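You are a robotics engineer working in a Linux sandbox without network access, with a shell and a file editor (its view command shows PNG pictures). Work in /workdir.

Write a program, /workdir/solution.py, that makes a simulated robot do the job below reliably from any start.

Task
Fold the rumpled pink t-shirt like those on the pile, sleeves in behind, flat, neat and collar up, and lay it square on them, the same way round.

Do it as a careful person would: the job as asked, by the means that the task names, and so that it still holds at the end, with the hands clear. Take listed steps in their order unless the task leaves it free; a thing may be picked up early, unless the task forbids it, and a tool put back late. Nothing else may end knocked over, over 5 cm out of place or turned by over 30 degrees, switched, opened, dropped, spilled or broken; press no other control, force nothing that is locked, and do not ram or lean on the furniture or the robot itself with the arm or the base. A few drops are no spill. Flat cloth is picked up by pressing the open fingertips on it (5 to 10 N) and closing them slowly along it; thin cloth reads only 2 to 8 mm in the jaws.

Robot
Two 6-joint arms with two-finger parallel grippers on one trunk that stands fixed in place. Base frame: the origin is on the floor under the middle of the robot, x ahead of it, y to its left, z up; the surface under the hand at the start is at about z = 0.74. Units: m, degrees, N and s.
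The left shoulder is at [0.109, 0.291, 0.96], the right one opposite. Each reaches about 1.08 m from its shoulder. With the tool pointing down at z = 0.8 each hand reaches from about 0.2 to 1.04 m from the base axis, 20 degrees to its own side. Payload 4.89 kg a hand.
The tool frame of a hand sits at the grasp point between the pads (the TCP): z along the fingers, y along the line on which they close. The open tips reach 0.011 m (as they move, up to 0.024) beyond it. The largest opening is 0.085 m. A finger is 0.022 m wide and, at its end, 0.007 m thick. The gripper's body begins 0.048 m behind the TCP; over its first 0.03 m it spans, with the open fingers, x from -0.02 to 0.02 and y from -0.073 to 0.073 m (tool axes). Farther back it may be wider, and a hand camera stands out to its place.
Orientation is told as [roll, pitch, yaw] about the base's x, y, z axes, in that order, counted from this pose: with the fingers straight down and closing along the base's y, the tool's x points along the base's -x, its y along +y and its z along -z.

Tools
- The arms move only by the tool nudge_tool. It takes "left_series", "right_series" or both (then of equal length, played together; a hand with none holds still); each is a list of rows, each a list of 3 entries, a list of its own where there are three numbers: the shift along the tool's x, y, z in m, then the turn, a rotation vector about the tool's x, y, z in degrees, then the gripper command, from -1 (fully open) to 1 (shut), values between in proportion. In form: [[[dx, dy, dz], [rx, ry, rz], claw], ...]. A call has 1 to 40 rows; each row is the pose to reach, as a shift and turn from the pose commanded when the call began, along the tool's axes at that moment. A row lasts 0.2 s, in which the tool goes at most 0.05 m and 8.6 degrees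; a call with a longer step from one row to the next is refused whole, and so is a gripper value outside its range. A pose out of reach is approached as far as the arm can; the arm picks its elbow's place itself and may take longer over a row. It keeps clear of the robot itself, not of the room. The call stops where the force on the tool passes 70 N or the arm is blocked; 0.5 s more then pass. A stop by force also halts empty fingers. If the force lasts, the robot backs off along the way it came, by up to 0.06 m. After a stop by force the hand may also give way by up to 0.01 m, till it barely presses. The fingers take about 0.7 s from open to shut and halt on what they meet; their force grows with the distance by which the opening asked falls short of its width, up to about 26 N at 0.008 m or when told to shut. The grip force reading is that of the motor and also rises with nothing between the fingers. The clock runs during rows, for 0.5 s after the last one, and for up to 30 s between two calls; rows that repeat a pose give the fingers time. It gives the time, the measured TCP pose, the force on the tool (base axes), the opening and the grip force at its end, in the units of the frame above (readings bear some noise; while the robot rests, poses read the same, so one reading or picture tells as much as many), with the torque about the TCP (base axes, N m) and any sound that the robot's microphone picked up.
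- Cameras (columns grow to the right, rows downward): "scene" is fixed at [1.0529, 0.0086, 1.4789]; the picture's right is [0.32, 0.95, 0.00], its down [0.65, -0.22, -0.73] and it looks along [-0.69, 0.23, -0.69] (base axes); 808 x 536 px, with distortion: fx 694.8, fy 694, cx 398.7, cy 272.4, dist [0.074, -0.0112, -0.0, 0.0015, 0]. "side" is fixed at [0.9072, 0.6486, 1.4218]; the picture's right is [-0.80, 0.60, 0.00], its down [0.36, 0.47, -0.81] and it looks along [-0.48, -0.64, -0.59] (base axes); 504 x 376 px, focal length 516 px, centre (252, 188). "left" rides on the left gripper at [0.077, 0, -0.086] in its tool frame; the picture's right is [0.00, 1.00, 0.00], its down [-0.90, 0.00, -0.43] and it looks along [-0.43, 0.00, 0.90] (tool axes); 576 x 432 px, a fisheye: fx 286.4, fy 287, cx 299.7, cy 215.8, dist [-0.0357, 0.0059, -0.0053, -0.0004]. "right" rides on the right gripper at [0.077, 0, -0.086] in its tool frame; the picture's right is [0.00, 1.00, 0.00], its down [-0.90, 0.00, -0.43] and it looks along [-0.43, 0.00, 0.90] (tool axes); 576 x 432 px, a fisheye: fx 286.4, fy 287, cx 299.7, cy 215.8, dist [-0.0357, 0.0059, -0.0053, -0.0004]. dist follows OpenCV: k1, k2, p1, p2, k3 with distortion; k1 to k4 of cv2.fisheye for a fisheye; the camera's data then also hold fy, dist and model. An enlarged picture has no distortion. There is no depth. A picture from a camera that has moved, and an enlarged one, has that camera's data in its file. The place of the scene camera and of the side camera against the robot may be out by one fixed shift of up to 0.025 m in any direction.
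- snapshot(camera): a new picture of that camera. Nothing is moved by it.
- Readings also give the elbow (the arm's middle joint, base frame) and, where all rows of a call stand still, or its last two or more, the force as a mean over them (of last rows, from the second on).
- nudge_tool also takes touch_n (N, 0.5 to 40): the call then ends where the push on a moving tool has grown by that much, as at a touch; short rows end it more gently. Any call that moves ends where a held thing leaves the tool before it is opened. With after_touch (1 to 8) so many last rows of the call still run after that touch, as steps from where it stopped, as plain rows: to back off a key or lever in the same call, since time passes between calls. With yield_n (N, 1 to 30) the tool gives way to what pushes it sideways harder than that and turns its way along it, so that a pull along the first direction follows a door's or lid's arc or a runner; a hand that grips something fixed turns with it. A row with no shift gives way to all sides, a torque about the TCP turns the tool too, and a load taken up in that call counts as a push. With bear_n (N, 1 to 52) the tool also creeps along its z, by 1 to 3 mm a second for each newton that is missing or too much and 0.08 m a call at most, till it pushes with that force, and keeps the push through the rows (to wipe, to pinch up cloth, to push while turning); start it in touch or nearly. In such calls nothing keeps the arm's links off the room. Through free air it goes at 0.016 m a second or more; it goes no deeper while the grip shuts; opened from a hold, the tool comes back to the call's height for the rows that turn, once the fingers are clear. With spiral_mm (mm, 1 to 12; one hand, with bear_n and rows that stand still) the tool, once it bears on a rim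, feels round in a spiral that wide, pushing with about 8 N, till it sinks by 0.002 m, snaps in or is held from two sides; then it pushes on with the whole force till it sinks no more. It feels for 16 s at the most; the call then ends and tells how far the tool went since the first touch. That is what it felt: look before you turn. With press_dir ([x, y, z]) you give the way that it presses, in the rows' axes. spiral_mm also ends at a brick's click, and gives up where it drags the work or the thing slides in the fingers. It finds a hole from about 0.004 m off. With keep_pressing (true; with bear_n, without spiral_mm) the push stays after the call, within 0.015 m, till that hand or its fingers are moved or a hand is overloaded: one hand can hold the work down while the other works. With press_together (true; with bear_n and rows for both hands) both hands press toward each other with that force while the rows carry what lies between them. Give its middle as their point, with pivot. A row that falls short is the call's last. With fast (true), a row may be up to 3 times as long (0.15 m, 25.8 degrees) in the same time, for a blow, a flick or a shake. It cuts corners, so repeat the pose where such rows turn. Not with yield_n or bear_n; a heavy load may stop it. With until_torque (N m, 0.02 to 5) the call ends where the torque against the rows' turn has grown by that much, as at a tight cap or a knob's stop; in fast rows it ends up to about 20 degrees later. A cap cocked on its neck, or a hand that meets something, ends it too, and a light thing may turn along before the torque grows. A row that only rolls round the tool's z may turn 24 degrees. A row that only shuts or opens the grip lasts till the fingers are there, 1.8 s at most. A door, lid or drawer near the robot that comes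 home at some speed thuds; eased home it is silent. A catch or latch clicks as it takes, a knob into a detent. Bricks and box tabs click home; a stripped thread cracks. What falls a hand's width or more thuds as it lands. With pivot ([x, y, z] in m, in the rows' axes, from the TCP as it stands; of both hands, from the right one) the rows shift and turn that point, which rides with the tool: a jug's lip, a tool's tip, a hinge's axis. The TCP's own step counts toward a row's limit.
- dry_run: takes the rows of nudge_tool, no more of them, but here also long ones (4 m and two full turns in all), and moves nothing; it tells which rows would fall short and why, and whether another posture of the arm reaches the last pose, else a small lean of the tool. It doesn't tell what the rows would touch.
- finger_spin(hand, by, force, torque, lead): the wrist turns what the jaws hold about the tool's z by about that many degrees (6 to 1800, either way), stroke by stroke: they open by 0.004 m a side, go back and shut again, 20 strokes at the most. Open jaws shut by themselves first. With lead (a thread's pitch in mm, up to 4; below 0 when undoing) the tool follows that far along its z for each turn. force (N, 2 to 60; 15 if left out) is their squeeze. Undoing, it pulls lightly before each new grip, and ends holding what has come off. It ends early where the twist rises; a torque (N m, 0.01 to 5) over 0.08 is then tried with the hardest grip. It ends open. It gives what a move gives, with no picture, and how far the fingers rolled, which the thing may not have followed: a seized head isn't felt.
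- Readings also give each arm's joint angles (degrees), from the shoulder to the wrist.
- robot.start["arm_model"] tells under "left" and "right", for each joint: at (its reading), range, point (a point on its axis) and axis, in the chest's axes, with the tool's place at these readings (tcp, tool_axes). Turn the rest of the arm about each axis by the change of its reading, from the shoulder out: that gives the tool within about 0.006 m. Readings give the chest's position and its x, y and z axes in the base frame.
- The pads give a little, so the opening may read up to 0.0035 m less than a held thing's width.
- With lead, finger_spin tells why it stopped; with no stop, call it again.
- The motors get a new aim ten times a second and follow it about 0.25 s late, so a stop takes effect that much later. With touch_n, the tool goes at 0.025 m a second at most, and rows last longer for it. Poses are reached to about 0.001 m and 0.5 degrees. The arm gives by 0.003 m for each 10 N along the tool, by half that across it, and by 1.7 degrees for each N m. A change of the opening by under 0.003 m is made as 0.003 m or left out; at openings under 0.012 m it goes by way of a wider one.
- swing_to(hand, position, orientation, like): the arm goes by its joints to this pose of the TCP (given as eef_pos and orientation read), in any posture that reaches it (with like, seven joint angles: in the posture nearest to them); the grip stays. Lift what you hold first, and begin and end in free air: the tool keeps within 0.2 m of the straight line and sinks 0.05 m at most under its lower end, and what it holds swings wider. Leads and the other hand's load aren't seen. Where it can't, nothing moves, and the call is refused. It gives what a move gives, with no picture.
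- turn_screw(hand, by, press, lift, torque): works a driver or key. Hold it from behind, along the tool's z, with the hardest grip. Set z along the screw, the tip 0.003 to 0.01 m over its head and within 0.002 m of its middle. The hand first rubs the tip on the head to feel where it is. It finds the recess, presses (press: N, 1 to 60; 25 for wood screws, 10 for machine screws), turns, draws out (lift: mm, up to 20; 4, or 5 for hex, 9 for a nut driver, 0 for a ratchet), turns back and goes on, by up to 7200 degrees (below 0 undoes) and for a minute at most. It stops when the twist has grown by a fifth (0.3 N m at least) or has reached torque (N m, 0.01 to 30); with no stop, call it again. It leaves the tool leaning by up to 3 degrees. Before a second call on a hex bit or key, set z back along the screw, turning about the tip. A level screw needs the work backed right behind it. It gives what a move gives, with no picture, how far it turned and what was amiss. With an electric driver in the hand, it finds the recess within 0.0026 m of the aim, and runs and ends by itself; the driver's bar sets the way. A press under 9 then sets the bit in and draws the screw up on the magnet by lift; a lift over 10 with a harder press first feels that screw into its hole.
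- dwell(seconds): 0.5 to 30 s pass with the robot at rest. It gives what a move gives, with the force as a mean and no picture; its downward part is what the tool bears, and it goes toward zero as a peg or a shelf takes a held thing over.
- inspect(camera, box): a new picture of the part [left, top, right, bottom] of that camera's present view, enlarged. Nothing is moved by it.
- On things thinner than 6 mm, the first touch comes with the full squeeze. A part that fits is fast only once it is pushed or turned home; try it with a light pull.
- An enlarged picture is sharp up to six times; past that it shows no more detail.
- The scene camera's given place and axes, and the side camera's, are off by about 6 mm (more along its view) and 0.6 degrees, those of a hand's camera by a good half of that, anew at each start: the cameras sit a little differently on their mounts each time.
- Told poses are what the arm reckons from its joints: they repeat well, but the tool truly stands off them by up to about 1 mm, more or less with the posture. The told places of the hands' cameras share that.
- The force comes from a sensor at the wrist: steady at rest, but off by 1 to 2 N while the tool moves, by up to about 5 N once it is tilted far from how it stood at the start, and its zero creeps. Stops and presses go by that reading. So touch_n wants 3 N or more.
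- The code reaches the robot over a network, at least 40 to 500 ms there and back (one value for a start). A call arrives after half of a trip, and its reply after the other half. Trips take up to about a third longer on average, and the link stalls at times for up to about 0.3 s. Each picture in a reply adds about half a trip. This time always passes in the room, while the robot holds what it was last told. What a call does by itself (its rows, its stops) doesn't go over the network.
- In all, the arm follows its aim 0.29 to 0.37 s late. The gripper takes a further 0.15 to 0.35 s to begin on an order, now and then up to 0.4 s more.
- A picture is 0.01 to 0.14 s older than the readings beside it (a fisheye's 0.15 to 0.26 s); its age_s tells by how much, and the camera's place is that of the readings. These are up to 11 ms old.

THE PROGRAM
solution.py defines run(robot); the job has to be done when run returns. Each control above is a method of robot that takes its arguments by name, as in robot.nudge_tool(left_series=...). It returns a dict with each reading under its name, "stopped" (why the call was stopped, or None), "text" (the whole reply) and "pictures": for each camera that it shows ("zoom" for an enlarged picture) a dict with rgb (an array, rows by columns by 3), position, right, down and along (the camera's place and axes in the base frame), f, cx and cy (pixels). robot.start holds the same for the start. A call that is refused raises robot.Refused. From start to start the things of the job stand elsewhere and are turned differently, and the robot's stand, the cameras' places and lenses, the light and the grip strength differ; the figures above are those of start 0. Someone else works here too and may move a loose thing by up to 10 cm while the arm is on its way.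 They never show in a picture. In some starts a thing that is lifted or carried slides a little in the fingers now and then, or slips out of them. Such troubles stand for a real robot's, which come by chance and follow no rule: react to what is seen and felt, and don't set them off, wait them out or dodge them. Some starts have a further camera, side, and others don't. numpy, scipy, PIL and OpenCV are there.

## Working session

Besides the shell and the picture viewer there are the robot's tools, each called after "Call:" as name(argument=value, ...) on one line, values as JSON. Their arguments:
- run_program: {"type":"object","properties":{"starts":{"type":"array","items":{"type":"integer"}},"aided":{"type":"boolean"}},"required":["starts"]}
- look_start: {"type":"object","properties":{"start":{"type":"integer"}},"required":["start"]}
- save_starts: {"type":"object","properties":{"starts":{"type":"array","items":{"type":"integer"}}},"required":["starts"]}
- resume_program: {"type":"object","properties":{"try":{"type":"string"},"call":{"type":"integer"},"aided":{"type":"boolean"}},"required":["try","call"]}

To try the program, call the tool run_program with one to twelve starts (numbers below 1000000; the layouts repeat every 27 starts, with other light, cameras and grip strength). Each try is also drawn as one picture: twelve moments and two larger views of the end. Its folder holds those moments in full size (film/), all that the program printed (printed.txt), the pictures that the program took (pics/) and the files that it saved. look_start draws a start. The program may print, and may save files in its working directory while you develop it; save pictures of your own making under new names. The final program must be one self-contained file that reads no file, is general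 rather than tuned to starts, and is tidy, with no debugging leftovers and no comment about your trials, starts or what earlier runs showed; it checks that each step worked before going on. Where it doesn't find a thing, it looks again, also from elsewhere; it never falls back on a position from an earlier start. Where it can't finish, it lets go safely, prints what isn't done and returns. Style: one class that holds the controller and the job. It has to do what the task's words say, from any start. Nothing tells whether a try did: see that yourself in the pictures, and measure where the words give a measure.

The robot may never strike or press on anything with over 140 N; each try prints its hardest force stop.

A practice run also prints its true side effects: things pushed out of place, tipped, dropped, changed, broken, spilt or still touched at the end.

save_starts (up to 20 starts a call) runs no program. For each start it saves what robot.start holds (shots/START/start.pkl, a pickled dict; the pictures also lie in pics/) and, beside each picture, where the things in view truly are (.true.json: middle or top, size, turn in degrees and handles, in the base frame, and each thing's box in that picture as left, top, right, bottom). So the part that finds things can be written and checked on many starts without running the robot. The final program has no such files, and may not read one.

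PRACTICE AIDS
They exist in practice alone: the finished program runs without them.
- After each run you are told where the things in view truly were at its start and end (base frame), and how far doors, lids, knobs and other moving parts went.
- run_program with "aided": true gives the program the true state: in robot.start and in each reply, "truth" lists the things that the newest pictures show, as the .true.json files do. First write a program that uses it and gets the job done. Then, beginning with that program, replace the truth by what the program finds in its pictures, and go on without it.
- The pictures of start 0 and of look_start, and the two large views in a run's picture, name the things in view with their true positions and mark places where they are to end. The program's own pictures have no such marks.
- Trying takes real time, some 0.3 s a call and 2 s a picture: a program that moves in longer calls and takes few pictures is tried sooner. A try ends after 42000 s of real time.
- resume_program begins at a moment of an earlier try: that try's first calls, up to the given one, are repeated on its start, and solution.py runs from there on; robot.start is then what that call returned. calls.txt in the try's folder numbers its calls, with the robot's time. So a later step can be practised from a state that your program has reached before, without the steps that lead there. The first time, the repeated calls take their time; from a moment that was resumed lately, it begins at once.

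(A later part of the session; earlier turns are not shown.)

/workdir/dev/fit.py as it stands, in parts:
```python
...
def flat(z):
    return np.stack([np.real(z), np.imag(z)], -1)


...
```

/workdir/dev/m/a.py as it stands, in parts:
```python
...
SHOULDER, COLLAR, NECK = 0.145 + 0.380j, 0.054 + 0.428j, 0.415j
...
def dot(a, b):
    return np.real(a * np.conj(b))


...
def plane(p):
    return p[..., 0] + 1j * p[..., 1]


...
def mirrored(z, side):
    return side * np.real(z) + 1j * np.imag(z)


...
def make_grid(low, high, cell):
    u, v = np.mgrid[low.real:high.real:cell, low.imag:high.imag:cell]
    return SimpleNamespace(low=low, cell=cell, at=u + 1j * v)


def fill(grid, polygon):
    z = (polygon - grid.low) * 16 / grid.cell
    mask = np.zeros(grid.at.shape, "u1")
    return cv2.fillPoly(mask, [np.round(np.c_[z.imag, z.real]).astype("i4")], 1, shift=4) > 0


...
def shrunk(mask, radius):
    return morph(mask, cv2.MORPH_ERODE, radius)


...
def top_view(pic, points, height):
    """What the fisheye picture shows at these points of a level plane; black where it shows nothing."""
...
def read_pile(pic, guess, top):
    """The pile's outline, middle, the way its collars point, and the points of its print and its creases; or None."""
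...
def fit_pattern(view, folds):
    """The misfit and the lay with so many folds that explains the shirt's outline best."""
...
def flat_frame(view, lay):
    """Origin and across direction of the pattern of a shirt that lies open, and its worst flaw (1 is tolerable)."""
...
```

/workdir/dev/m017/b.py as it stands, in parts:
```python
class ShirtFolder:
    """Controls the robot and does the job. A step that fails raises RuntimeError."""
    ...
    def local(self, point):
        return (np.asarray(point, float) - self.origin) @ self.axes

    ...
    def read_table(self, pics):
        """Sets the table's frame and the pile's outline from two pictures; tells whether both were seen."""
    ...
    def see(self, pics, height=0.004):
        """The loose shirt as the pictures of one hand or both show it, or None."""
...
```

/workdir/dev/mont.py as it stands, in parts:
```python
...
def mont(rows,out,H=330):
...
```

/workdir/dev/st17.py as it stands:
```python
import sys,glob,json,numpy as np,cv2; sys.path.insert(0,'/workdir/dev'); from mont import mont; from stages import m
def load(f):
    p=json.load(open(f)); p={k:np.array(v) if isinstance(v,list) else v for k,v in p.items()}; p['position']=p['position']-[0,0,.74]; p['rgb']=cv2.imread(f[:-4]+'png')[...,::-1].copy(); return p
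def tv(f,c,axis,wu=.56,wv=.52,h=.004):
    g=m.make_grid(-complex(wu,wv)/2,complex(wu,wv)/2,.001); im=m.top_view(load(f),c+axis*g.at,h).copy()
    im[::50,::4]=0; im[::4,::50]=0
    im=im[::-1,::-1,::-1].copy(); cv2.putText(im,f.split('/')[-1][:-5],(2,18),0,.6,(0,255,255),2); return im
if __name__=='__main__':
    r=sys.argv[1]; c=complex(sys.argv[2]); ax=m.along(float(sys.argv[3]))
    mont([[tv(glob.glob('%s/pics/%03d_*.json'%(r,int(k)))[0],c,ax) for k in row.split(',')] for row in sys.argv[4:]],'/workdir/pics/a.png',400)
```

Call:
run_program(starts=[294046,609145,912441,962755,361413,275276,395402,275497,917826,176716,635118,684266])

```text
start 294046: the program ran to its end; ended at 248 s after 116 calls; force stops 0; side effects: none; picture: runs/018_start294046/film.png
truly, at the start (base frame, m): pink t-shirt middle [0.638, 0.015, 0.77], its own corners (two of the hem, then the upper outer ends) [[0.632, 0.051, 0.741], [0.687, 0.072, 0.742], [0.645, 0.07, 0.763], [0.655, -0.014, 0.741]], the middle of its top edge [0.71, 0.017, 0.743], 21% lying open; folded pink t-shirt middle [0.817, 0.256, 0.771], turned -130.0 degrees; folded pink t-shirt middle [0.815, 0.251, 0.75], turned -132.0 degrees
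truly, at the end (base frame, m): pink t-shirt middle [0.808, 0.261, 0.795], its own corners (two of the hem, then the upper outer ends) [[0.903, 0.232, 0.783], [0.836, 0.183, 0.785], [0.854, 0.266, 0.803], [0.801, 0.187, 0.8]], the middle of its top edge [0.911, 0.198, 0.789], 27% lying open; folded pink t-shirt middle [0.817, 0.256, 0.771], turned -130.0 degrees; folded pink t-shirt middle [0.815, 0.251, 0.75], turned -132.0 degrees; star pane middle [1.021, 0.177, 0.798], turned 45.0 degrees; moon pane middle [1.082, 0.116, 0.798], turned 45.0 degrees; house pane middle [1.103, 0.259, 0.798], turned 45.0 degrees; pane rack middle [1.092, 0.188, 0.751], turned 45.0 degrees; tree pane middle [1.164, 0.198, 0.798], turned 45.0 degrees
The shirt lies folded on the pile.

start 609145: the program ran to its end; ended at 243 s after 116 calls; force stops 0; side effects: none; picture: runs/018_start609145/film.png
truly, at the start (base frame, m): pink t-shirt middle [0.463, -0.017, 0.77], its own corners (two of the hem, then the upper outer ends) [[0.43, 0.0, 0.741], [0.448, 0.056, 0.742], [0.424, 0.022, 0.763], [0.496, -0.022, 0.741]], the middle of its top edge [0.505, 0.041, 0.743], 21% lying open; star pane middle [0.647, 0.397, 0.798], turned 90.0 degrees; moon pane middle [0.733, 0.397, 0.798], turned 90.0 degrees; house pane middle [0.647, 0.513, 0.798], turned 90.0 degrees; tree pane middle [0.733, 0.513, 0.798], turned 90.0 degrees; pane rack middle [0.69, 0.455, 0.751], turned 90.0 degrees; folded pink t-shirt middle [0.435, 0.382, 0.771], turned -91.0 degrees; folded pink t-shirt middle [0.433, 0.371, 0.75], turned -94.0 degrees
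truly, at the end (base frame, m): pink t-shirt middle [0.418, 0.388, 0.794], its own corners (two of the hem, then the upper outer ends) [[0.491, 0.442, 0.788], [0.466, 0.348, 0.786], [0.462, 0.426, 0.798], [0.458, 0.334, 0.795]], the middle of its top edge [0.555, 0.395, 0.784], 31% lying open; folded pink t-shirt middle [0.435, 0.381, 0.771], turned -91.0 degrees; folded pink t-shirt middle [0.433, 0.371, 0.75], turned -94.0 degrees; star pane middle [0.647, 0.397, 0.798], turned 90.0 degrees; house pane middle [0.647, 0.513, 0.798], turned 90.0 degrees; moon pane middle [0.733, 0.397, 0.798], turned 90.0 degrees; pane rack middle [0.69, 0.455, 0.751], turned 90.0 degrees; tree pane middle [0.733, 0.513, 0.798], turned 90.0 degrees
The shirt lies folded on the pile.

start 912441: the program ran to its end; ended at 539 s after 245 calls; force stops 0; side effects: none; picture: runs/018_start912441/film.png
truly, at the start (base frame, m): pink t-shirt middle [0.442, 0.066, 0.77], its own corners (two of the hem, then the upper outer ends) [[0.41, 0.084, 0.741], [0.43, 0.139, 0.742], [0.405, 0.106, 0.763], [0.475, 0.059, 0.741]], the middle of its top edge [0.487, 0.121, 0.743], 21% lying open; folded pink t-shirt middle [0.459, 0.304, 0.771], turned -105.0 degrees; star pane middle [0.647, 0.397, 0.798], turned 90.0 degrees; folded pink t-shirt middle [0.455, 0.295, 0.75], turned -107.0 degrees; moon pane middle [0.733, 0.397, 0.798], turned 90.0 degrees; house pane middle [0.647, 0.513, 0.798], turned 90.0 degrees; pane rack middle [0.69, 0.455, 0.751], turned 90.0 degrees; tree pane middle [0.733, 0.513, 0.798], turned 90.0 degrees
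truly, at the end (base frame, m): pink t-shirt middle [0.435, 0.306, 0.795], its own corners (two of the hem, then the upper outer ends) [[0.527, 0.329, 0.786], [0.497, 0.255, 0.79], [0.503, 0.275, 0.802], [0.445, 0.284, 0.786]], the middle of its top edge [0.549, 0.272, 0.783], 29% lying open; folded pink t-shirt middle [0.459, 0.304, 0.771], turned -105.0 degrees; folded pink t-shirt middle [0.455, 0.295, 0.75], turned -107.0 degrees; star pane middle [0.647, 0.397, 0.798], turned 90.0 degrees; moon pane middle [0.733, 0.397, 0.798], turned 90.0 degrees; house pane middle [0.647, 0.513, 0.798], turned 90.0 degrees; pane rack middle [0.69, 0.455, 0.751], turned 90.0 degrees; tree pane middle [0.733, 0.513, 0.798], turned 90.0 degrees
Starting again, as the shirt overhangs the pile
The shirt lies folded on the pile.

start 962755: the program ran to its end; ended at 253 s after 116 calls; force stops 0; side effects: none; picture: runs/018_start962755/film.png
truly, at the start (base frame, m): pink t-shirt middle [0.638, 0.015, 0.77], its own corners (two of the hem, then the upper outer ends) [[0.632, 0.051, 0.741], [0.687, 0.071, 0.742], [0.645, 0.07, 0.763], [0.655, -0.014, 0.741]], the middle of its top edge [0.71, 0.017, 0.743], 21% lying open; folded pink t-shirt middle [0.817, 0.256, 0.771], turned -130.0 degrees; folded pink t-shirt middle [0.815, 0.25, 0.75], turned -132.0 degrees
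truly, at the end (base frame, m): pink t-shirt middle [0.807, 0.262, 0.795], its own corners (two of the hem, then the upper outer ends) [[0.911, 0.226, 0.783], [0.853, 0.189, 0.79], [0.853, 0.277, 0.799], [0.825, 0.245, 0.787]], the middle of its top edge [0.896, 0.185, 0.783], 26% lying open; folded pink t-shirt middle [0.817, 0.256, 0.771], turned -130.0 degrees; folded pink t-shirt middle [0.815, 0.25, 0.75], turned -132.0 degrees; star pane middle [1.021, 0.177, 0.798], turned 45.0 degrees; house pane middle [1.103, 0.259, 0.798], turned 45.0 degrees; moon pane middle [1.082, 0.116, 0.798], turned 45.0 degrees; pane rack middle [1.092, 0.187, 0.751], turned 45.0 degrees; tree pane middle [1.164, 0.198, 0.798], turned 45.0 degrees
The shirt lies folded on the pile.

start 361413: the program ran to its end; ended at 270 s after 125 calls; force stops 0; side effects: none; picture: runs/018_start361413/film.png
truly, at the start (base frame, m): pink t-shirt middle [0.466, -0.105, 0.77], its own corners (two of the hem, then the upper outer ends) [[0.433, -0.089, 0.741], [0.449, -0.033, 0.742], [0.427, -0.067, 0.763], [0.5, -0.108, 0.741]], the middle of its top edge [0.507, -0.045, 0.743], 21% lying open; star pane middle [0.597, 0.247, 0.798], turned 90.0 degrees; moon pane middle [0.683, 0.247, 0.798], turned 90.0 degrees; folded pink t-shirt middle [0.425, 0.221, 0.771], turned -84.0 degrees; folded pink t-shirt middle [0.427, 0.216, 0.75], turned -87.0 degrees; house pane middle [0.597, 0.363, 0.798], turned 90.0 degrees; pane rack middle [0.64, 0.305, 0.751], turned 90.0 degrees; tree pane middle [0.683, 0.363, 0.798], turned 90.0 degrees
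truly, at the end (base frame, m): pink t-shirt middle [0.407, 0.217, 0.795], its own corners (two of the hem, then the upper outer ends) [[0.488, 0.249, 0.784], [0.494, 0.199, 0.787], [0.441, 0.198, 0.794], [0.436, 0.233, 0.786]], the middle of its top edge [0.522, 0.23, 0.783], 28% lying open; folded pink t-shirt middle [0.425, 0.221, 0.771], turned -84.0 degrees; star pane middle [0.597, 0.247, 0.798], turned 90.0 degrees; folded pink t-shirt middle [0.427, 0.216, 0.75], turned -87.0 degrees; house pane middle [0.597, 0.363, 0.798], turned 90.0 degrees; moon pane middle [0.683, 0.247, 0.798], turned 90.0 degrees; pane rack middle [0.64, 0.305, 0.751], turned 90.0 degrees; tree pane middle [0.683, 0.363, 0.798], turned 90.0 degrees
The shirt lies folded on the pile.

start 275276: the program ran to its end; ended at 209 s after 98 calls; force stops 0; side effects: none; picture: runs/018_start275276/film.png
truly, at the start (base frame, m): pink t-shirt middle [0.425, -0.154, 0.77], its own corners (two of the hem, then the upper outer ends) [[0.398, -0.129, 0.741], [0.43, -0.08, 0.742], [0.398, -0.106, 0.763], [0.456, -0.168, 0.741]], the middle of its top edge [0.481, -0.11, 0.743], 21% lying open; star pane middle [0.597, 0.247, 0.798], turned 90.0 degrees; folded pink t-shirt middle [0.405, 0.195, 0.771], turned -75.0 degrees; moon pane middle [0.683, 0.247, 0.798], turned 90.0 degrees; folded pink t-shirt middle [0.407, 0.193, 0.75], turned -77.0 degrees; pane rack middle [0.64, 0.305, 0.751], turned 90.0 degrees; house pane middle [0.597, 0.363, 0.798], turned 90.0 degrees; tree pane middle [0.683, 0.363, 0.798], turned 90.0 degrees
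truly, at the end (base frame, m): pink t-shirt middle [0.378, 0.185, 0.794], its own corners (two of the hem, then the upper outer ends) [[0.468, 0.264, 0.791], [0.458, 0.184, 0.792], [0.416, 0.22, 0.79], [0.395, 0.139, 0.791]], the middle of its top edge [0.476, 0.235, 0.789], 27% lying open; folded pink t-shirt middle [0.405, 0.195, 0.771], turned -75.0 degrees; folded pink t-shirt middle [0.407, 0.193, 0.75], turned -77.0 degrees; star pane middle [0.597, 0.247, 0.798], turned 90.0 degrees; house pane middle [0.597, 0.363, 0.798], turned 90.0 degrees; moon pane middle [0.683, 0.247, 0.798], turned 90.0 degrees; pane rack middle [0.64, 0.305, 0.751], turned 90.0 degrees; tree pane middle [0.683, 0.363, 0.798], turned 90.0 degrees
The shirt lies folded on the pile.

start 395402: the program ran to its end; ended at 283 s after 116 calls; force stops 0; side effects: none; picture: runs/018_start395402/film.png
truly, at the start (base frame, m): pink t-shirt middle [0.797, 0.055, 0.77], its own corners (two of the hem, then the upper outer ends) [[0.761, 0.053, 0.741], [0.748, 0.11, 0.742], [0.744, 0.069, 0.763], [0.829, 0.068, 0.741]], the middle of its top edge [0.805, 0.126, 0.743], 21% lying open; folded pink t-shirt middle [0.758, 0.369, 0.771], turned -91.0 degrees; folded pink t-shirt middle [0.757, 0.359, 0.75], turned -94.0 degrees; star pane middle [0.947, 0.447, 0.798], turned 90.0 degrees
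truly, at the end (base frame, m): pink t-shirt middle [0.745, 0.371, 0.794], its own corners (two of the hem, then the upper outer ends) [[0.846, 0.419, 0.789], [0.821, 0.312, 0.789], [0.791, 0.414, 0.794], [0.759, 0.336, 0.789]], the middle of its top edge [0.863, 0.372, 0.783], 29% lying open; folded pink t-shirt middle [0.758, 0.369, 0.771], turned -91.0 degrees; folded pink t-shirt middle [0.757, 0.359, 0.75], turned -94.0 degrees; star pane middle [0.947, 0.447, 0.798], turned 90.0 degrees; moon pane middle [1.033, 0.447, 0.798], turned 90.0 degrees; house pane middle [0.947, 0.563, 0.798], turned 90.0 degrees; pane rack middle [0.99, 0.505, 0.751], turned 90.0 degrees; tree pane middle [1.033, 0.563, 0.798], turned 90.0 degrees
The shirt lies folded on the pile.

start 275497: the program ran to its end; ended at 244 s after 115 calls; force stops 0; side effects: none; picture: runs/018_start275497/film.png
truly, at the start (base frame, m): pink t-shirt middle [0.638, 0.015, 0.77], its own corners (two of the hem, then the upper outer ends) [[0.632, 0.051, 0.741], [0.687, 0.072, 0.742], [0.645, 0.07, 0.763], [0.655, -0.014, 0.741]], the middle of its top edge [0.71, 0.017, 0.743], 21% lying open; folded pink t-shirt middle [0.817, 0.256, 0.771], turned -130.0 degrees; folded pink t-shirt middle [0.815, 0.251, 0.75], turned -132.0 degrees
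truly, at the end (base frame, m): pink t-shirt middle [0.801, 0.265, 0.794], its own corners (two of the hem, then the upper outer ends) [[0.891, 0.256, 0.785], [0.823, 0.189, 0.787], [0.851, 0.257, 0.793], [0.798, 0.199, 0.8]], the middle of its top edge [0.903, 0.194, 0.783], 29% lying open; folded pink t-shirt middle [0.817, 0.256, 0.771], turned -130.0 degrees; folded pink t-shirt middle [0.815, 0.251, 0.75], turned -132.0 degrees; star pane middle [1.021, 0.177, 0.798], turned 45.0 degrees; moon pane middle [1.082, 0.116, 0.798], turned 45.0 degrees; house pane middle [1.103, 0.259, 0.798], turned 45.0 degrees; pane rack middle [1.092, 0.188, 0.751], turned 45.0 degrees; tree pane middle [1.164, 0.198, 0.798], turned 45.0 degrees
The shirt lies folded on the pile.

start 917826: the program ran to its end; ended at 257 s after 116 calls; force stops 0; side effects: none; picture: runs/018_start917826/film.png
truly, at the start (base frame, m): pink t-shirt middle [0.709, 0.122, 0.77], its own corners (two of the hem, then the upper outer ends) [[0.674, 0.129, 0.741], [0.675, 0.188, 0.742], [0.661, 0.148, 0.763], [0.743, 0.127, 0.741]], the middle of its top edge [0.734, 0.189, 0.743], 21% lying open; folded pink t-shirt middle [0.742, 0.463, 0.771], turned -95.0 degrees; folded pink t-shirt middle [0.74, 0.45, 0.75], turned -97.0 degrees
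truly, at the end (base frame, m): pink t-shirt middle [0.737, 0.463, 0.795], its own corners (two of the hem, then the upper outer ends) [[0.837, 0.511, 0.786], [0.801, 0.414, 0.791], [0.763, 0.459, 0.791], [0.755, 0.417, 0.791]], the middle of its top edge [0.854, 0.468, 0.783], 28% lying open; folded pink t-shirt middle [0.742, 0.463, 0.771], turned -95.0 degrees; folded pink t-shirt middle [0.74, 0.45, 0.75], turned -97.0 degrees; star pane middle [0.947, 0.547, 0.798], turned 90.0 degrees; house pane middle [0.947, 0.663, 0.798], turned 90.0 degrees; moon pane middle [1.033, 0.547, 0.798], turned 90.0 degrees; pane rack middle [0.99, 0.605, 0.751], turned 90.0 degrees
The shirt lies folded on the pile.

start 176716: the program ran to its end; ended at 260 s after 116 calls; force stops 0; side effects: none; picture: runs/018_start176716/film.png
truly, at the start (base frame, m): pink t-shirt middle [0.712, 0.228, 0.77], its own corners (two of the hem, then the upper outer ends) [[0.676, 0.232, 0.741], [0.672, 0.291, 0.742], [0.662, 0.25, 0.763], [0.746, 0.236, 0.741]], the middle of its top edge [0.731, 0.298, 0.743], 21% lying open; folded pink t-shirt middle [0.668, 0.578, 0.771], turned -78.0 degrees; folded pink t-shirt middle [0.67, 0.576, 0.75], turned -81.0 degrees
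truly, at the end (base frame, m): pink t-shirt middle [0.648, 0.576, 0.795], its own corners (two of the hem, then the upper outer ends) [[0.746, 0.628, 0.786], [0.73, 0.584, 0.787], [0.678, 0.631, 0.796], [0.652, 0.535, 0.795]], the middle of its top edge [0.755, 0.598, 0.786], 26% lying open; folded pink t-shirt middle [0.668, 0.578, 0.771], turned -78.0 degrees; folded pink t-shirt middle [0.67, 0.576, 0.75], turned -81.0 degrees; star pane middle [0.847, 0.597, 0.798], turned 90.0 degrees; house pane middle [0.847, 0.713, 0.798], turned 90.0 degrees; moon pane middle [0.933, 0.597, 0.798], turned 90.0 degrees; pane rack middle [0.89, 0.655, 0.751], turned 90.0 degrees; tree pane middle [0.933, 0.713, 0.798], turned 90.0 degrees
The shirt lies folded on the pile.

start 635118: the program ran to its end; ended at 276 s after 134 calls; force stops 0; side effects: none; picture: runs/018_start635118/film.png
truly, at the start (base frame, m): pink t-shirt middle [0.651, 0.125, 0.77], its own corners (two of the hem, then the upper outer ends) [[0.624, 0.149, 0.741], [0.656, 0.199, 0.742], [0.624, 0.172, 0.763], [0.682, 0.111, 0.741]], the middle of its top edge [0.707, 0.17, 0.743], 21% lying open; folded pink t-shirt middle [0.596, 0.478, 0.771], turned -82.0 degrees; folded pink t-shirt middle [0.598, 0.475, 0.75], turned -85.0 degrees; star pane middle [0.797, 0.547, 0.798], turned 90.0 degrees; house pane middle [0.797, 0.663, 0.798], turned 90.0 degrees; moon pane middle [0.883, 0.547, 0.798], turned 90.0 degrees; pane rack middle [0.84, 0.605, 0.751], turned 90.0 degrees; tree pane middle [0.883, 0.663, 0.798], turned 90.0 degrees
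truly, at the end (base frame, m): pink t-shirt middle [0.582, 0.476, 0.794], its own corners (two of the hem, then the upper outer ends) [[0.669, 0.501, 0.785], [0.666, 0.417, 0.786], [0.609, 0.513, 0.801], [0.637, 0.445, 0.794]], the middle of its top edge [0.701, 0.501, 0.783], 29% lying open; folded pink t-shirt middle [0.596, 0.478, 0.771], turned -82.0 degrees; folded pink t-shirt middle [0.598, 0.475, 0.75], turned -85.0 degrees; star pane middle [0.797, 0.547, 0.798], turned 90.0 degrees; house pane middle [0.797, 0.663, 0.798], turned 90.0 degrees; moon pane middle [0.883, 0.547, 0.798], turned 90.0 degrees; pane rack middle [0.84, 0.605, 0.751], turned 90.0 degrees
The shirt lies folded on the pile.

start 684266: the program ran to its end; ended at 244 s after 116 calls; force stops 0; side effects: none; picture: runs/018_start684266/film.png
truly, at the start (base frame, m): pink t-shirt middle [0.425, -0.061, 0.77], its own corners (two of the hem, then the upper outer ends) [[0.392, -0.044, 0.741], [0.41, 0.012, 0.742], [0.386, -0.023, 0.763], [0.459, -0.066, 0.741]], the middle of its top edge [0.467, -0.003, 0.743], 21% lying open; star pane middle [0.597, 0.347, 0.798], turned 90.0 degrees; moon pane middle [0.683, 0.347, 0.798], turned 90.0 degrees; house pane middle [0.597, 0.463, 0.798], turned 90.0 degrees; folded pink t-shirt middle [0.381, 0.322, 0.771], turned -89.0 degrees; tree pane middle [0.683, 0.463, 0.798], turned 90.0 degrees; pane rack middle [0.64, 0.405, 0.751], turned 90.0 degrees; folded pink t-shirt middle [0.38, 0.314, 0.75], turned -92.0 degrees
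truly, at the end (base frame, m): pink t-shirt middle [0.355, 0.323, 0.794], its own corners (two of the hem, then the upper outer ends) [[0.449, 0.356, 0.785], [0.414, 0.281, 0.797], [0.396, 0.361, 0.795], [0.383, 0.277, 0.798]], the middle of its top edge [0.479, 0.333, 0.783], 29% lying open; folded pink t-shirt middle [0.38, 0.325, 0.771], turned -89.0 degrees; folded pink t-shirt middle [0.379, 0.317, 0.75], turned -91.0 degrees; star pane middle [0.597, 0.347, 0.798], turned 90.0 degrees; house pane middle [0.597, 0.463, 0.798], turned 90.0 degrees; moon pane middle [0.683, 0.347, 0.798], turned 90.0 degrees; pane rack middle [0.64, 0.405, 0.751], turned 90.0 degrees; tree pane middle [0.683, 0.463, 0.798], turned 90.0 degrees; leaflet middle [0.346, 0.67, 0.873], turned 90.0 degrees
The shirt lies folded on the pile.
```

```bash
cd /workdir; export OMP_NUM_THREADS=1 OPENBLAS_NUM_THREADS=1; python3 dev/roll2.py runs/018_* | sort -k4 -n; cp pics/a.png pics/strips018.png; python3 dev/fin3.py runs/018_*; cp pics/a.png pics/fin018.png
```

```text
11 275276 shift -8 far -8 | strip 426  packet 231  hem-fold 225  collar moved -30
 1 176716 shift -5 far -7 | strip 434  packet 224  hem-fold 215  collar moved -5
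 5 684266 shift 1 far 0 | strip 433  packet 224  hem-fold 209  collar moved 0
 3 912441 shift 2 far 0 | strip 421  packet 216  hem-fold 216  collar moved -11
18 361413 shift 3 far -3 | strip 422  packet 217  hem-fold 205  collar moved 0
 3 912441 shift 4 far -3 | strip 429  packet 220  hem-fold 208  collar moved 0
16 962755 shift 4 far 8 | strip 436  packet 227  hem-fold 222  collar moved -12
16 275497 shift 5 far 4 | strip 426  packet 224  hem-fold 201  collar moved 0
24 635118 shift 5 far -1 | strip 430  packet 223  hem-fold 209  collar moved -2
14 395402 shift 6 far 0 | strip 432  packet 216  hem-fold 215  collar moved 0
16 294046 shift 10 far 9 | strip 427  packet 221  hem-fold 217  collar moved -11
25 609145 shift 13 far 13 | strip 422  packet 221  hem-fold 204  collar moved -3
15 917826 shift 14 far 7 | strip 434  packet 236  hem-fold 217  collar moved -19
176716 beyond far/left/near/right [-7, -4, 9, -5] print shift (-5+1j)
275276 beyond far/left/near/right [-8, 7, 13, 5] print shift (-9-12j)
275497 beyond far/left/near/right [4, -2, 13, 6] print shift (5+2j)
294046 beyond far/left/near/right [10, 3, 1, -5] print shift (11+17j)
361413 beyond far/left/near/right [-4, 0, 12, 7] print shift (4+3j)
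395402 beyond far/left/near/right [0, 8, 4, 2] print shift (6+1j)
609145 beyond far/left/near/right [14, 11, 16, -1] print shift (13+14j)
635118 beyond far/left/near/right [-2, -5, 14, 9] print shift (5+6j)
684266 beyond far/left/near/right [0, 2, 18, 3] print shift (2+10j)
912441 beyond far/left/near/right [0, 18, 10, 2] print shift (2+5j)
912441 beyond far/left/near/right [-3, -4, 15, 11] print shift (5-12j)
917826 beyond far/left/near/right [8, 7, 1, 2] print shift (15+8j)
962755 beyond far/left/near/right [8, -7, 3, 0] print shift (5+0j)
```

View /workdir/pics/fin018.png

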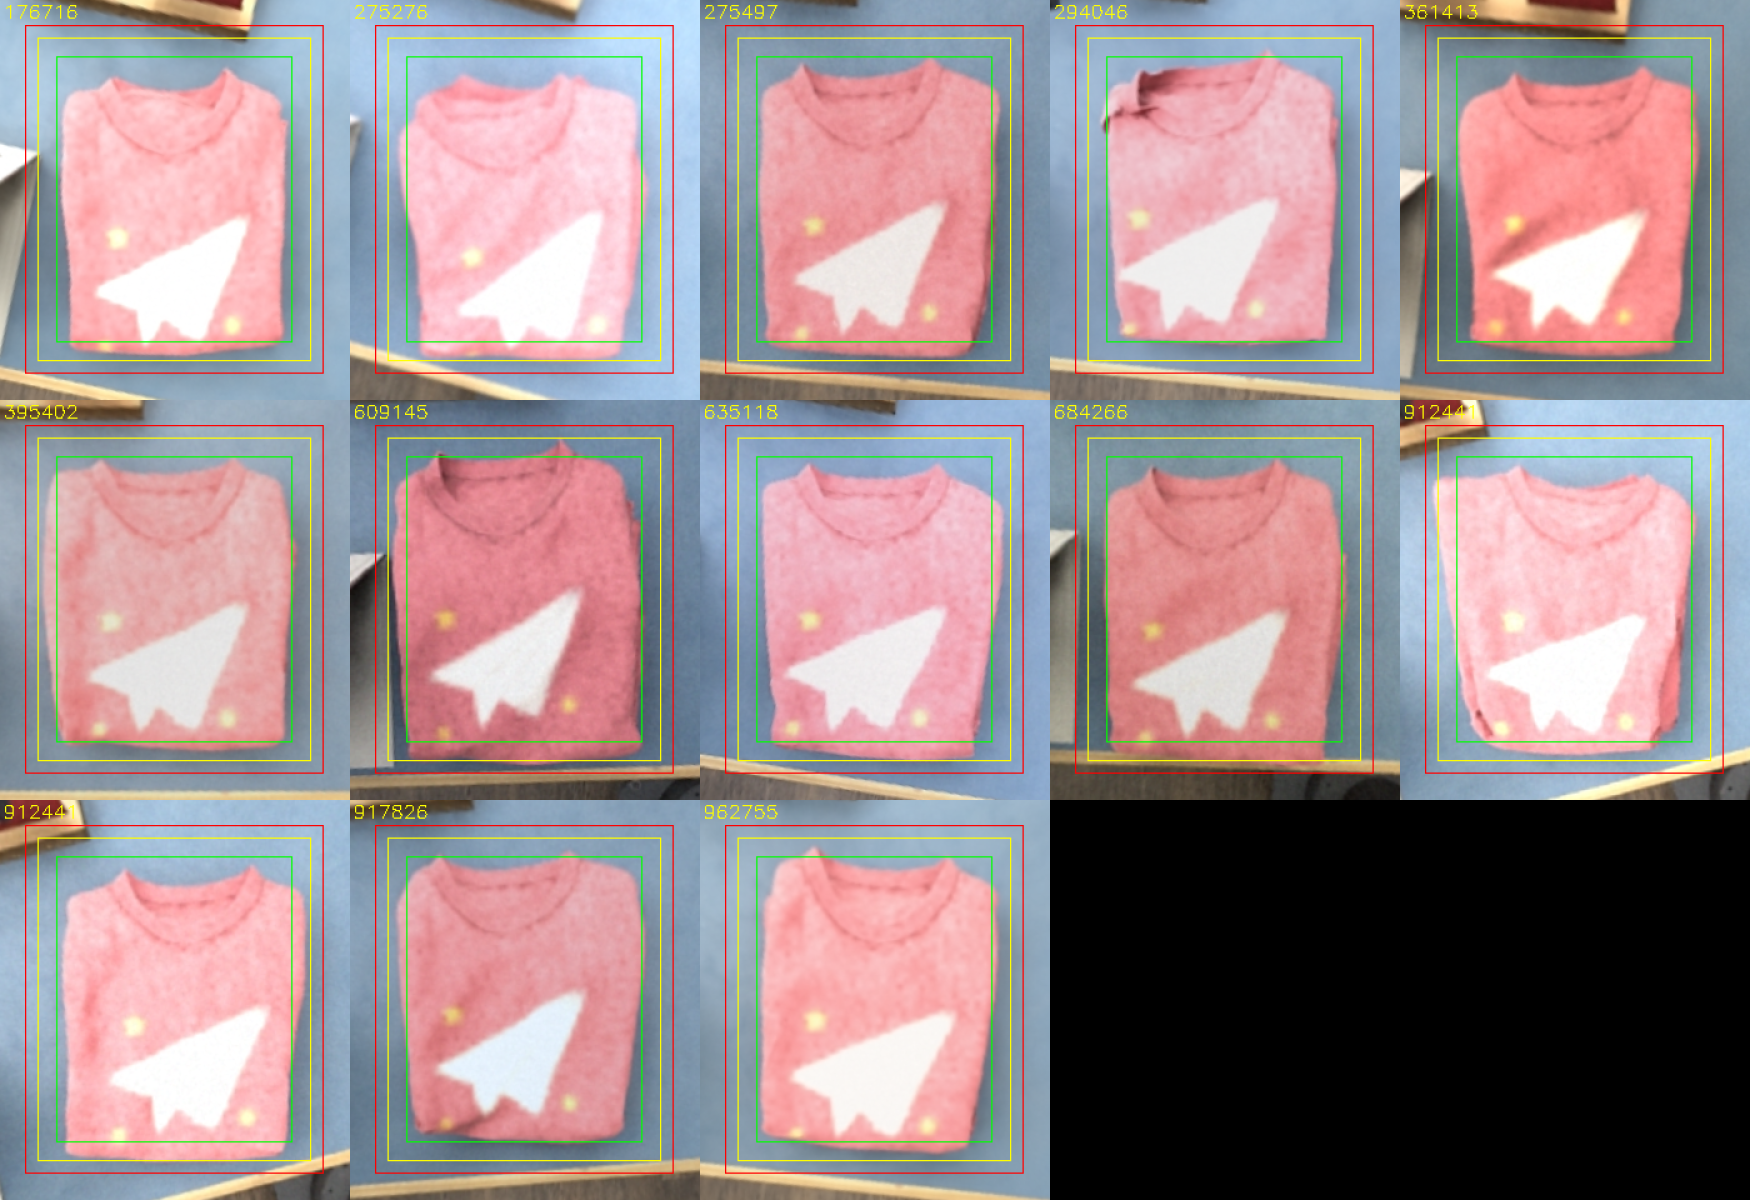

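```bash
cd /workdir; cat > dev/corner.py <<'E'
import sys,glob,json,pickle,numpy as np,cv2; sys.path.insert(0,'/workdir/dev'); from mont import mont; from stages import m
from st17 import load
def samples(runs):
    for r in runs:
        n=int(r.split('start')[1])
        if glob.glob(r+'/k*.pkl'):
            fs=sorted(glob.glob(r+'/k*.pkl'))
            for i,f in enumerate(fs):
                nx=[g for g in fs[i+1:i+3] if g.endswith('_pile.pkl')]
                if f.endswith('put_on_pile.pkl') and nx:
                    db=pickle.load(open(fs[i-2],'rb')); yield n,db['pics'][0],pickle.load(open(nx[0],'rb'))['pics'][0],db['pile'].mean()
            continue
        T=[t for f in glob.glob('shots/%d/pics/*.true.json'%(n%27)) for t in json.load(open(f))['things'] if t['name'].startswith('folded') and t['centre'][2]>.76][0]; pc=complex(*T['centre'][:2])
        P=[load(f) for f in sorted(glob.glob(r+'/pics/*_left.json'))]; P=[p for p in P[1:] if abs(p['position'][2]-.42)<.03]
        for i in range(1,len(P)-1):
            if m.dot(m.plane(P[i]['right']),m.plane(P[i-1]['right']))<-.2 and m.dot(m.plane(P[i]['right']),m.plane(P[i+1]['right']))<-.2: yield n,P[i-1],P[i+1],pc
if __name__=='__main__':
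    S=list(samples(sys.argv[1:])); pickle.dump(S,open('/workdir/dev/finals.pkl','wb')); ims=[]
    for n,pb,pa,pc in S:
        b=m.read_pile(pb,pc,.042); g=m.make_grid(.02-.125j,.145+.125j,.001)
        im=m.top_view(pa,b.middle+b.axis*g.at,.06)[::-1,::-1,::-1].copy(); cv2.putText(im,str(n),(2,12),0,.4,(0,255,255)); ims.append(im)
    mont([ims[i:i+5] for i in range(0,len(ims),5)],'/workdir/pics/a.png',180)
E
export OMP_NUM_THREADS=1 OPENBLAS_NUM_THREADS=1; python3 dev/corner.py runs/018_* runs/015_* runs/014_*; python3 dev/st17.py runs/018_start294046 0.64-0.03j -45 $(ls runs/018_start294046/pics | grep 'left.png' | tail -8 | cut -c1-3 | awk 'NR<=3||NR==6' | sed 's/^0*//' | paste -sd,) >/dev/null; cp pics/a.png pics/b.png; python3 dev/corner.py runs/018_* runs/015_* runs/014_*; ls runs/018_start294046/pics | grep png | tr '\n' ' '
```

```text
000_left.png 000_right.png 000_scene.png 000_side.png 002_left.png 003_right.png 016_left.png 017_right.png 023_right.png 029_left.png 040_left.png 041_right.png 052_left.png 053_right.png 065_left.png 066_right.png 076_left.png 077_right.png 088_left.png 089_right.png 096_right.png 101_left.png 102_right.png 109_right.png 114_left.png 115_right.png 122_left.png 124_left.png 130_left.png 131_right.png 141_right.png 147_left.png 
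```

View /workdir/pics/a.png

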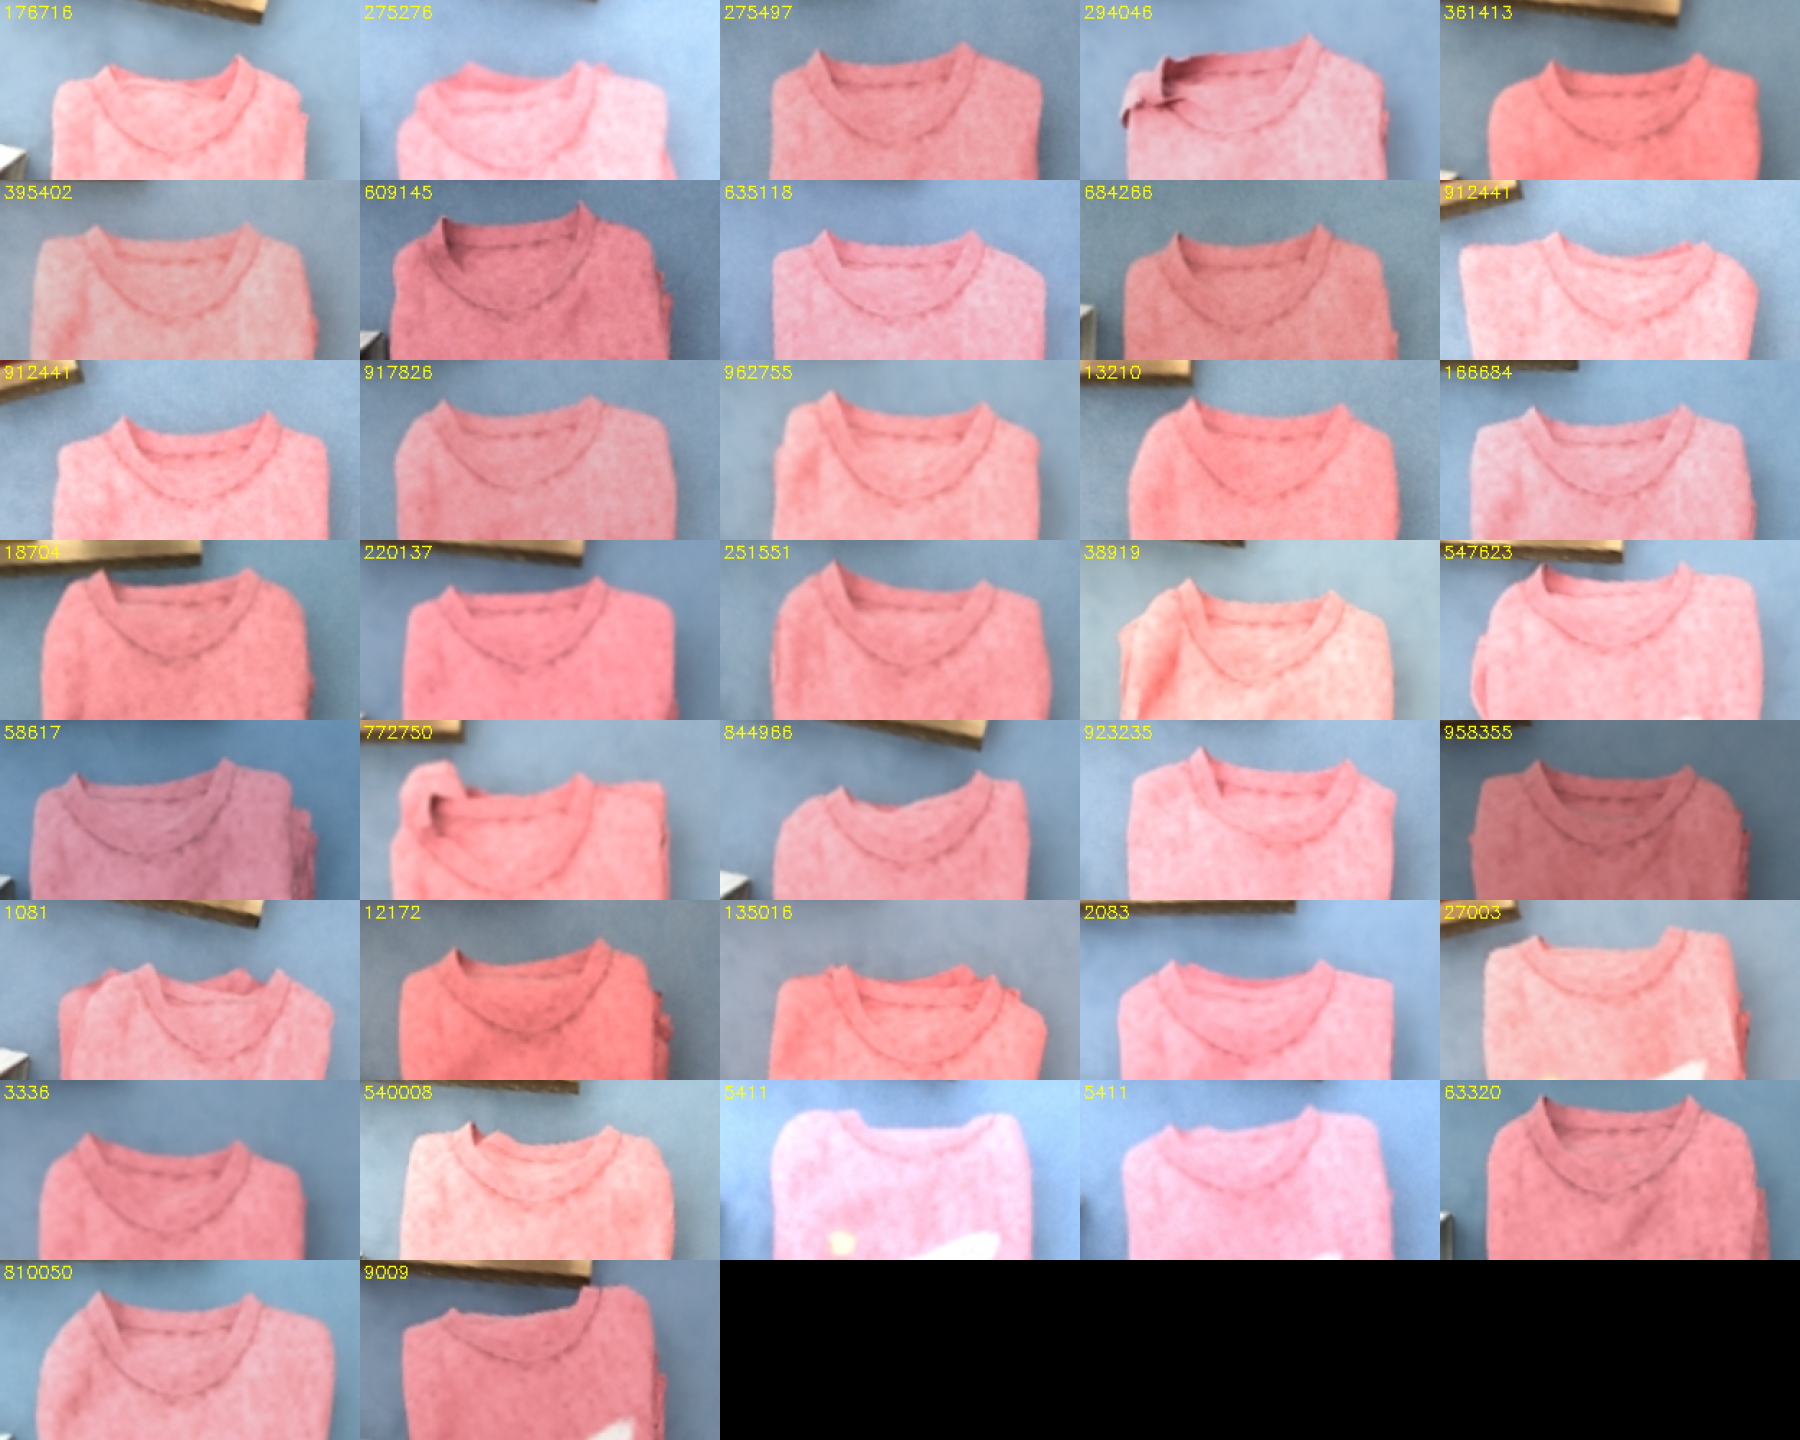

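View /workdir/pics/b.png

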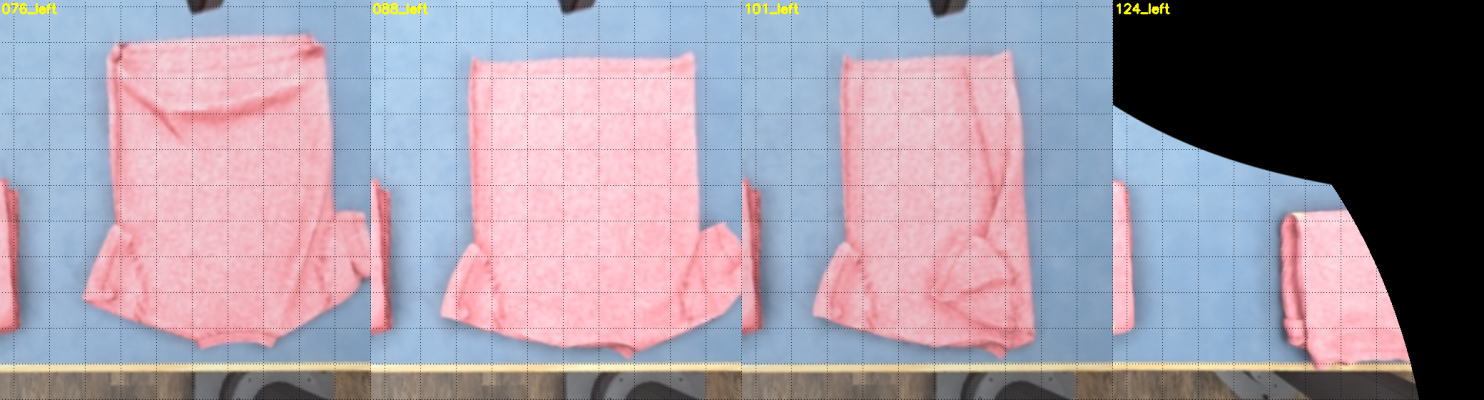

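```bash
cd /workdir; cat > dev/tips.py <<'E'
"""Collar tips in the views that were accepted as flat."""
import sys,glob,json,pickle,numpy as np,cv2; sys.path.insert(0,'/workdir/dev'); from mont import mont; from stages import m
from st17 import load
from types import SimpleNamespace as NS
def flats(runs):
    for r in runs:
        n=int(r.split('start')[1]); S=m.ShirtFolder(NS(start={})); fs=sorted(glob.glob(r+'/k*.pkl'))
        if fs:
            for f,g in zip(fs,fs[1:]):
                if 'lay_flat' in f and 'crease' in g:
                    d=pickle.load(open(f,'rb')); S.pile=d['pile']; S.span=S.pile.imag.min(); yield n,S.see(dict(enumerate(d['pics']))),d['pics'][0]
            continue
        def loc(p): p=dict(p); p['position']=S.local(p['position']+[0,0,.74]); p.update({a:p[a]@S.axes for a in ('right','down','along')}); return p
        F=sorted(glob.glob(r+'/pics/*_left.json')+glob.glob(r+'/pics/*_right.json'))[2:]
        assert S.read_table([loc(load(f)) for f in F[:2]])
        for i in range(len(F)-12):
            if ''.join(f.split('_')[-1][0] for f in F[i:i+11])=='lrrlrrlrlll':
                pics=[loc(load(f)) for f in F[i:i+2]]; yield n,S.see(dict(enumerate(pics))),pics[0]
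if __name__=='__main__':
    out=[]
    for n,v,pic in flats(sys.argv[1:]):
        lay=m.fit_pattern(v,0)[1]; o,a,flaw=m.flat_frame(v,lay); out.append((n,v.ring,o,a,flaw,pic))
    pickle.dump(out,open('/workdir/dev/flats.pkl','wb'))
E
export OMP_NUM_THREADS=1 OPENBLAS_NUM_THREADS=1; python3 dev/tips.py runs/018_* runs/015_* runs/014_*; cat > /tmp/t.py <<'E'
import sys,pickle,numpy as np,cv2; sys.path.insert(0,'/workdir/dev'); from mont import mont; from stages import m
ims=[]
for n,ring,o,a,flaw,pic in pickle.load(open('/workdir/dev/flats.pkl','rb')):
    r=(ring-o)/a; d=[];h=[]
    for s in m.SIDE:
        half=m.mirrored(r,s); d.append(abs(half-m.COLLAR).min()); h.append(half[(abs(half.real-m.COLLAR.real)<.015)].imag.max()-m.COLLAR.imag)
    print(n,'flaw %.2f'%flaw,'dist',np.round(1000*np.array(d)),'height',np.round(1000*np.array(h)))
    g=m.make_grid(-.08-.15j,.04+.15j,.001); im=m.top_view(pic,o+a*(m.NECK+g.at*1j),.004)[:, :, ::-1].copy(); cv2.putText(im,'%d %d %d'%(n,1000*h[0],1000*h[1]),(2,12),0,.4,(0,0,0)); ims.append((min(h),im))
ims=[x[1] for x in sorted(ims,key=lambda x:x[0])]
mont([ims[i:i+5] for i in range(0,len(ims),5)],'/workdir/pics/a.png',150)
E
python3 /tmp/t.py; cat > /tmp/t2.py <<'E'
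import sys,pickle,numpy as np,cv2; sys.path.insert(0,'/workdir/dev'); from stages import m
for n,pb,pa,pc in pickle.load(open('/workdir/dev/finals.pkl','rb')):
    b=m.read_pile(pb,pc,.042); grid=m.make_grid(pc-.2-.2j,pc+.2+.2j,.002); a=m.read_pile(pa,pc,.07)
    mask=m.fill(grid,a.ring); sh=cv2.GaussianBlur(m.top_view(pa,grid.at,.056)[...,1].astype('f4'),(0,0),1)
    cl=cv2.morphologyEx(sh,cv2.MORPH_CLOSE,np.ones((9,9))); reg=m.shrunk(mask,3)&(m.dot(grid.at-b.middle,b.axis)>.03)
    print(n,[int(((sh<t*cl)&reg).sum()) for t in (.55,.6,.65,.7,.75)])
E
python3 /tmp/t2.py | paste - - 
```

```text
275497 flaw 0.70 dist [3. 1.] height [-1.  1.]
294046 flaw 1.05 dist [16.  3.] height [-15.   5.]
962755 flaw 0.83 dist [2. 3.] height [-2.  1.]
13210 flaw 0.77 dist [4. 3.] height [-4.  6.]
166684 flaw 0.71 dist [3. 1.] height [-1.  3.]
18704 flaw 0.70 dist [3. 5.] height [-2. -1.]
220137 flaw 0.71 dist [4. 1.] height [-3.  5.]
251551 flaw 0.93 dist [2. 0.] height [-2.  4.]
38919 flaw 0.90 dist [1. 2.] height [1. 4.]
547623 flaw 0.78 dist [14.  2.] height [-11.   5.]
58617 flaw 0.85 dist [4. 3.] height [-2.  5.]
772750 flaw 0.99 dist [12.  4.] height [-7.  5.]
844966 flaw 0.72 dist [0. 2.] height [0. 2.]
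923235 flaw 0.69 dist [4. 1.] height [-0.  1.]
958355 flaw 0.59 dist [1. 1.] height [-1.  0.]
1081 flaw 0.67 dist [3. 2.] height [-3.  1.]
12172 flaw 0.80 dist [5. 1.] height [-3.  2.]
135016 flaw 0.88 dist [3. 1.] height [-1.  2.]
2083 flaw 1.00 dist [2. 3.] height [3. 7.]
269973 flaw 0.88 dist [1. 0.] height [-1.  0.]
269973 flaw 0.94 dist [3. 2.] height [-3.  2.]
27003 flaw 0.82 dist [7. 1.] height [-2. -1.]
3336 flaw 0.76 dist [1. 2.] height [-1.  0.]
540008 flaw 1.01 dist [1. 1.] height [0. 1.]
5411 flaw 0.91 dist [9. 7.] height [-3. -6.]
5411 flaw 0.61 dist [5. 3.] height [-4.  5.]
63320 flaw 0.59 dist [4. 1.] height [-1.  2.]
810050 flaw 0.77 dist [3. 1.] height [-3.  4.]
9009 flaw 0.83 dist [3. 2.] height [-3.  2.]
176716 [0, 0, 0, 0, 0]	275276 [0, 0, 0, 0, 0]
275497 [0, 0, 0, 0, 0]	294046 [66, 86, 111, 135, 163]
361413 [0, 0, 0, 0, 0]	395402 [0, 0, 0, 0, 0]
609145 [0, 0, 6, 18, 30]	635118 [0, 0, 0, 0, 0]
684266 [0, 0, 0, 0, 9]	912441 [0, 0, 0, 0, 0]
912441 [0, 0, 0, 0, 0]	917826 [0, 0, 0, 0, 0]
962755 [0, 0, 0, 0, 0]	13210 [0, 0, 0, 0, 0]
166684 [0, 0, 0, 0, 0]	18704 [0, 0, 0, 0, 0]
220137 [0, 0, 0, 0, 0]	251551 [0, 0, 0, 0, 9]
38919 [0, 0, 0, 0, 0]	547623 [0, 0, 0, 0, 0]
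58617 [0, 0, 0, 0, 0]	772750 [8, 11, 19, 34, 55]
844966 [0, 0, 0, 0, 0]	923235 [0, 0, 0, 1, 8]
958355 [0, 0, 0, 0, 9]	1081 [0, 0, 0, 0, 0]
12172 [0, 0, 0, 2, 11]	135016 [0, 0, 0, 0, 0]
2083 [0, 0, 0, 0, 0]	27003 [0, 0, 0, 0, 5]
3336 [0, 0, 0, 0, 0]	540008 [0, 0, 2, 4, 5]
5411 [0, 0, 0, 0, 0]	5411 [0, 0, 0, 0, 0]
63320 [0, 0, 0, 2, 14]	810050 [0, 0, 0, 0, 1]
9009 [0, 0, 0, 0, 0]	
```

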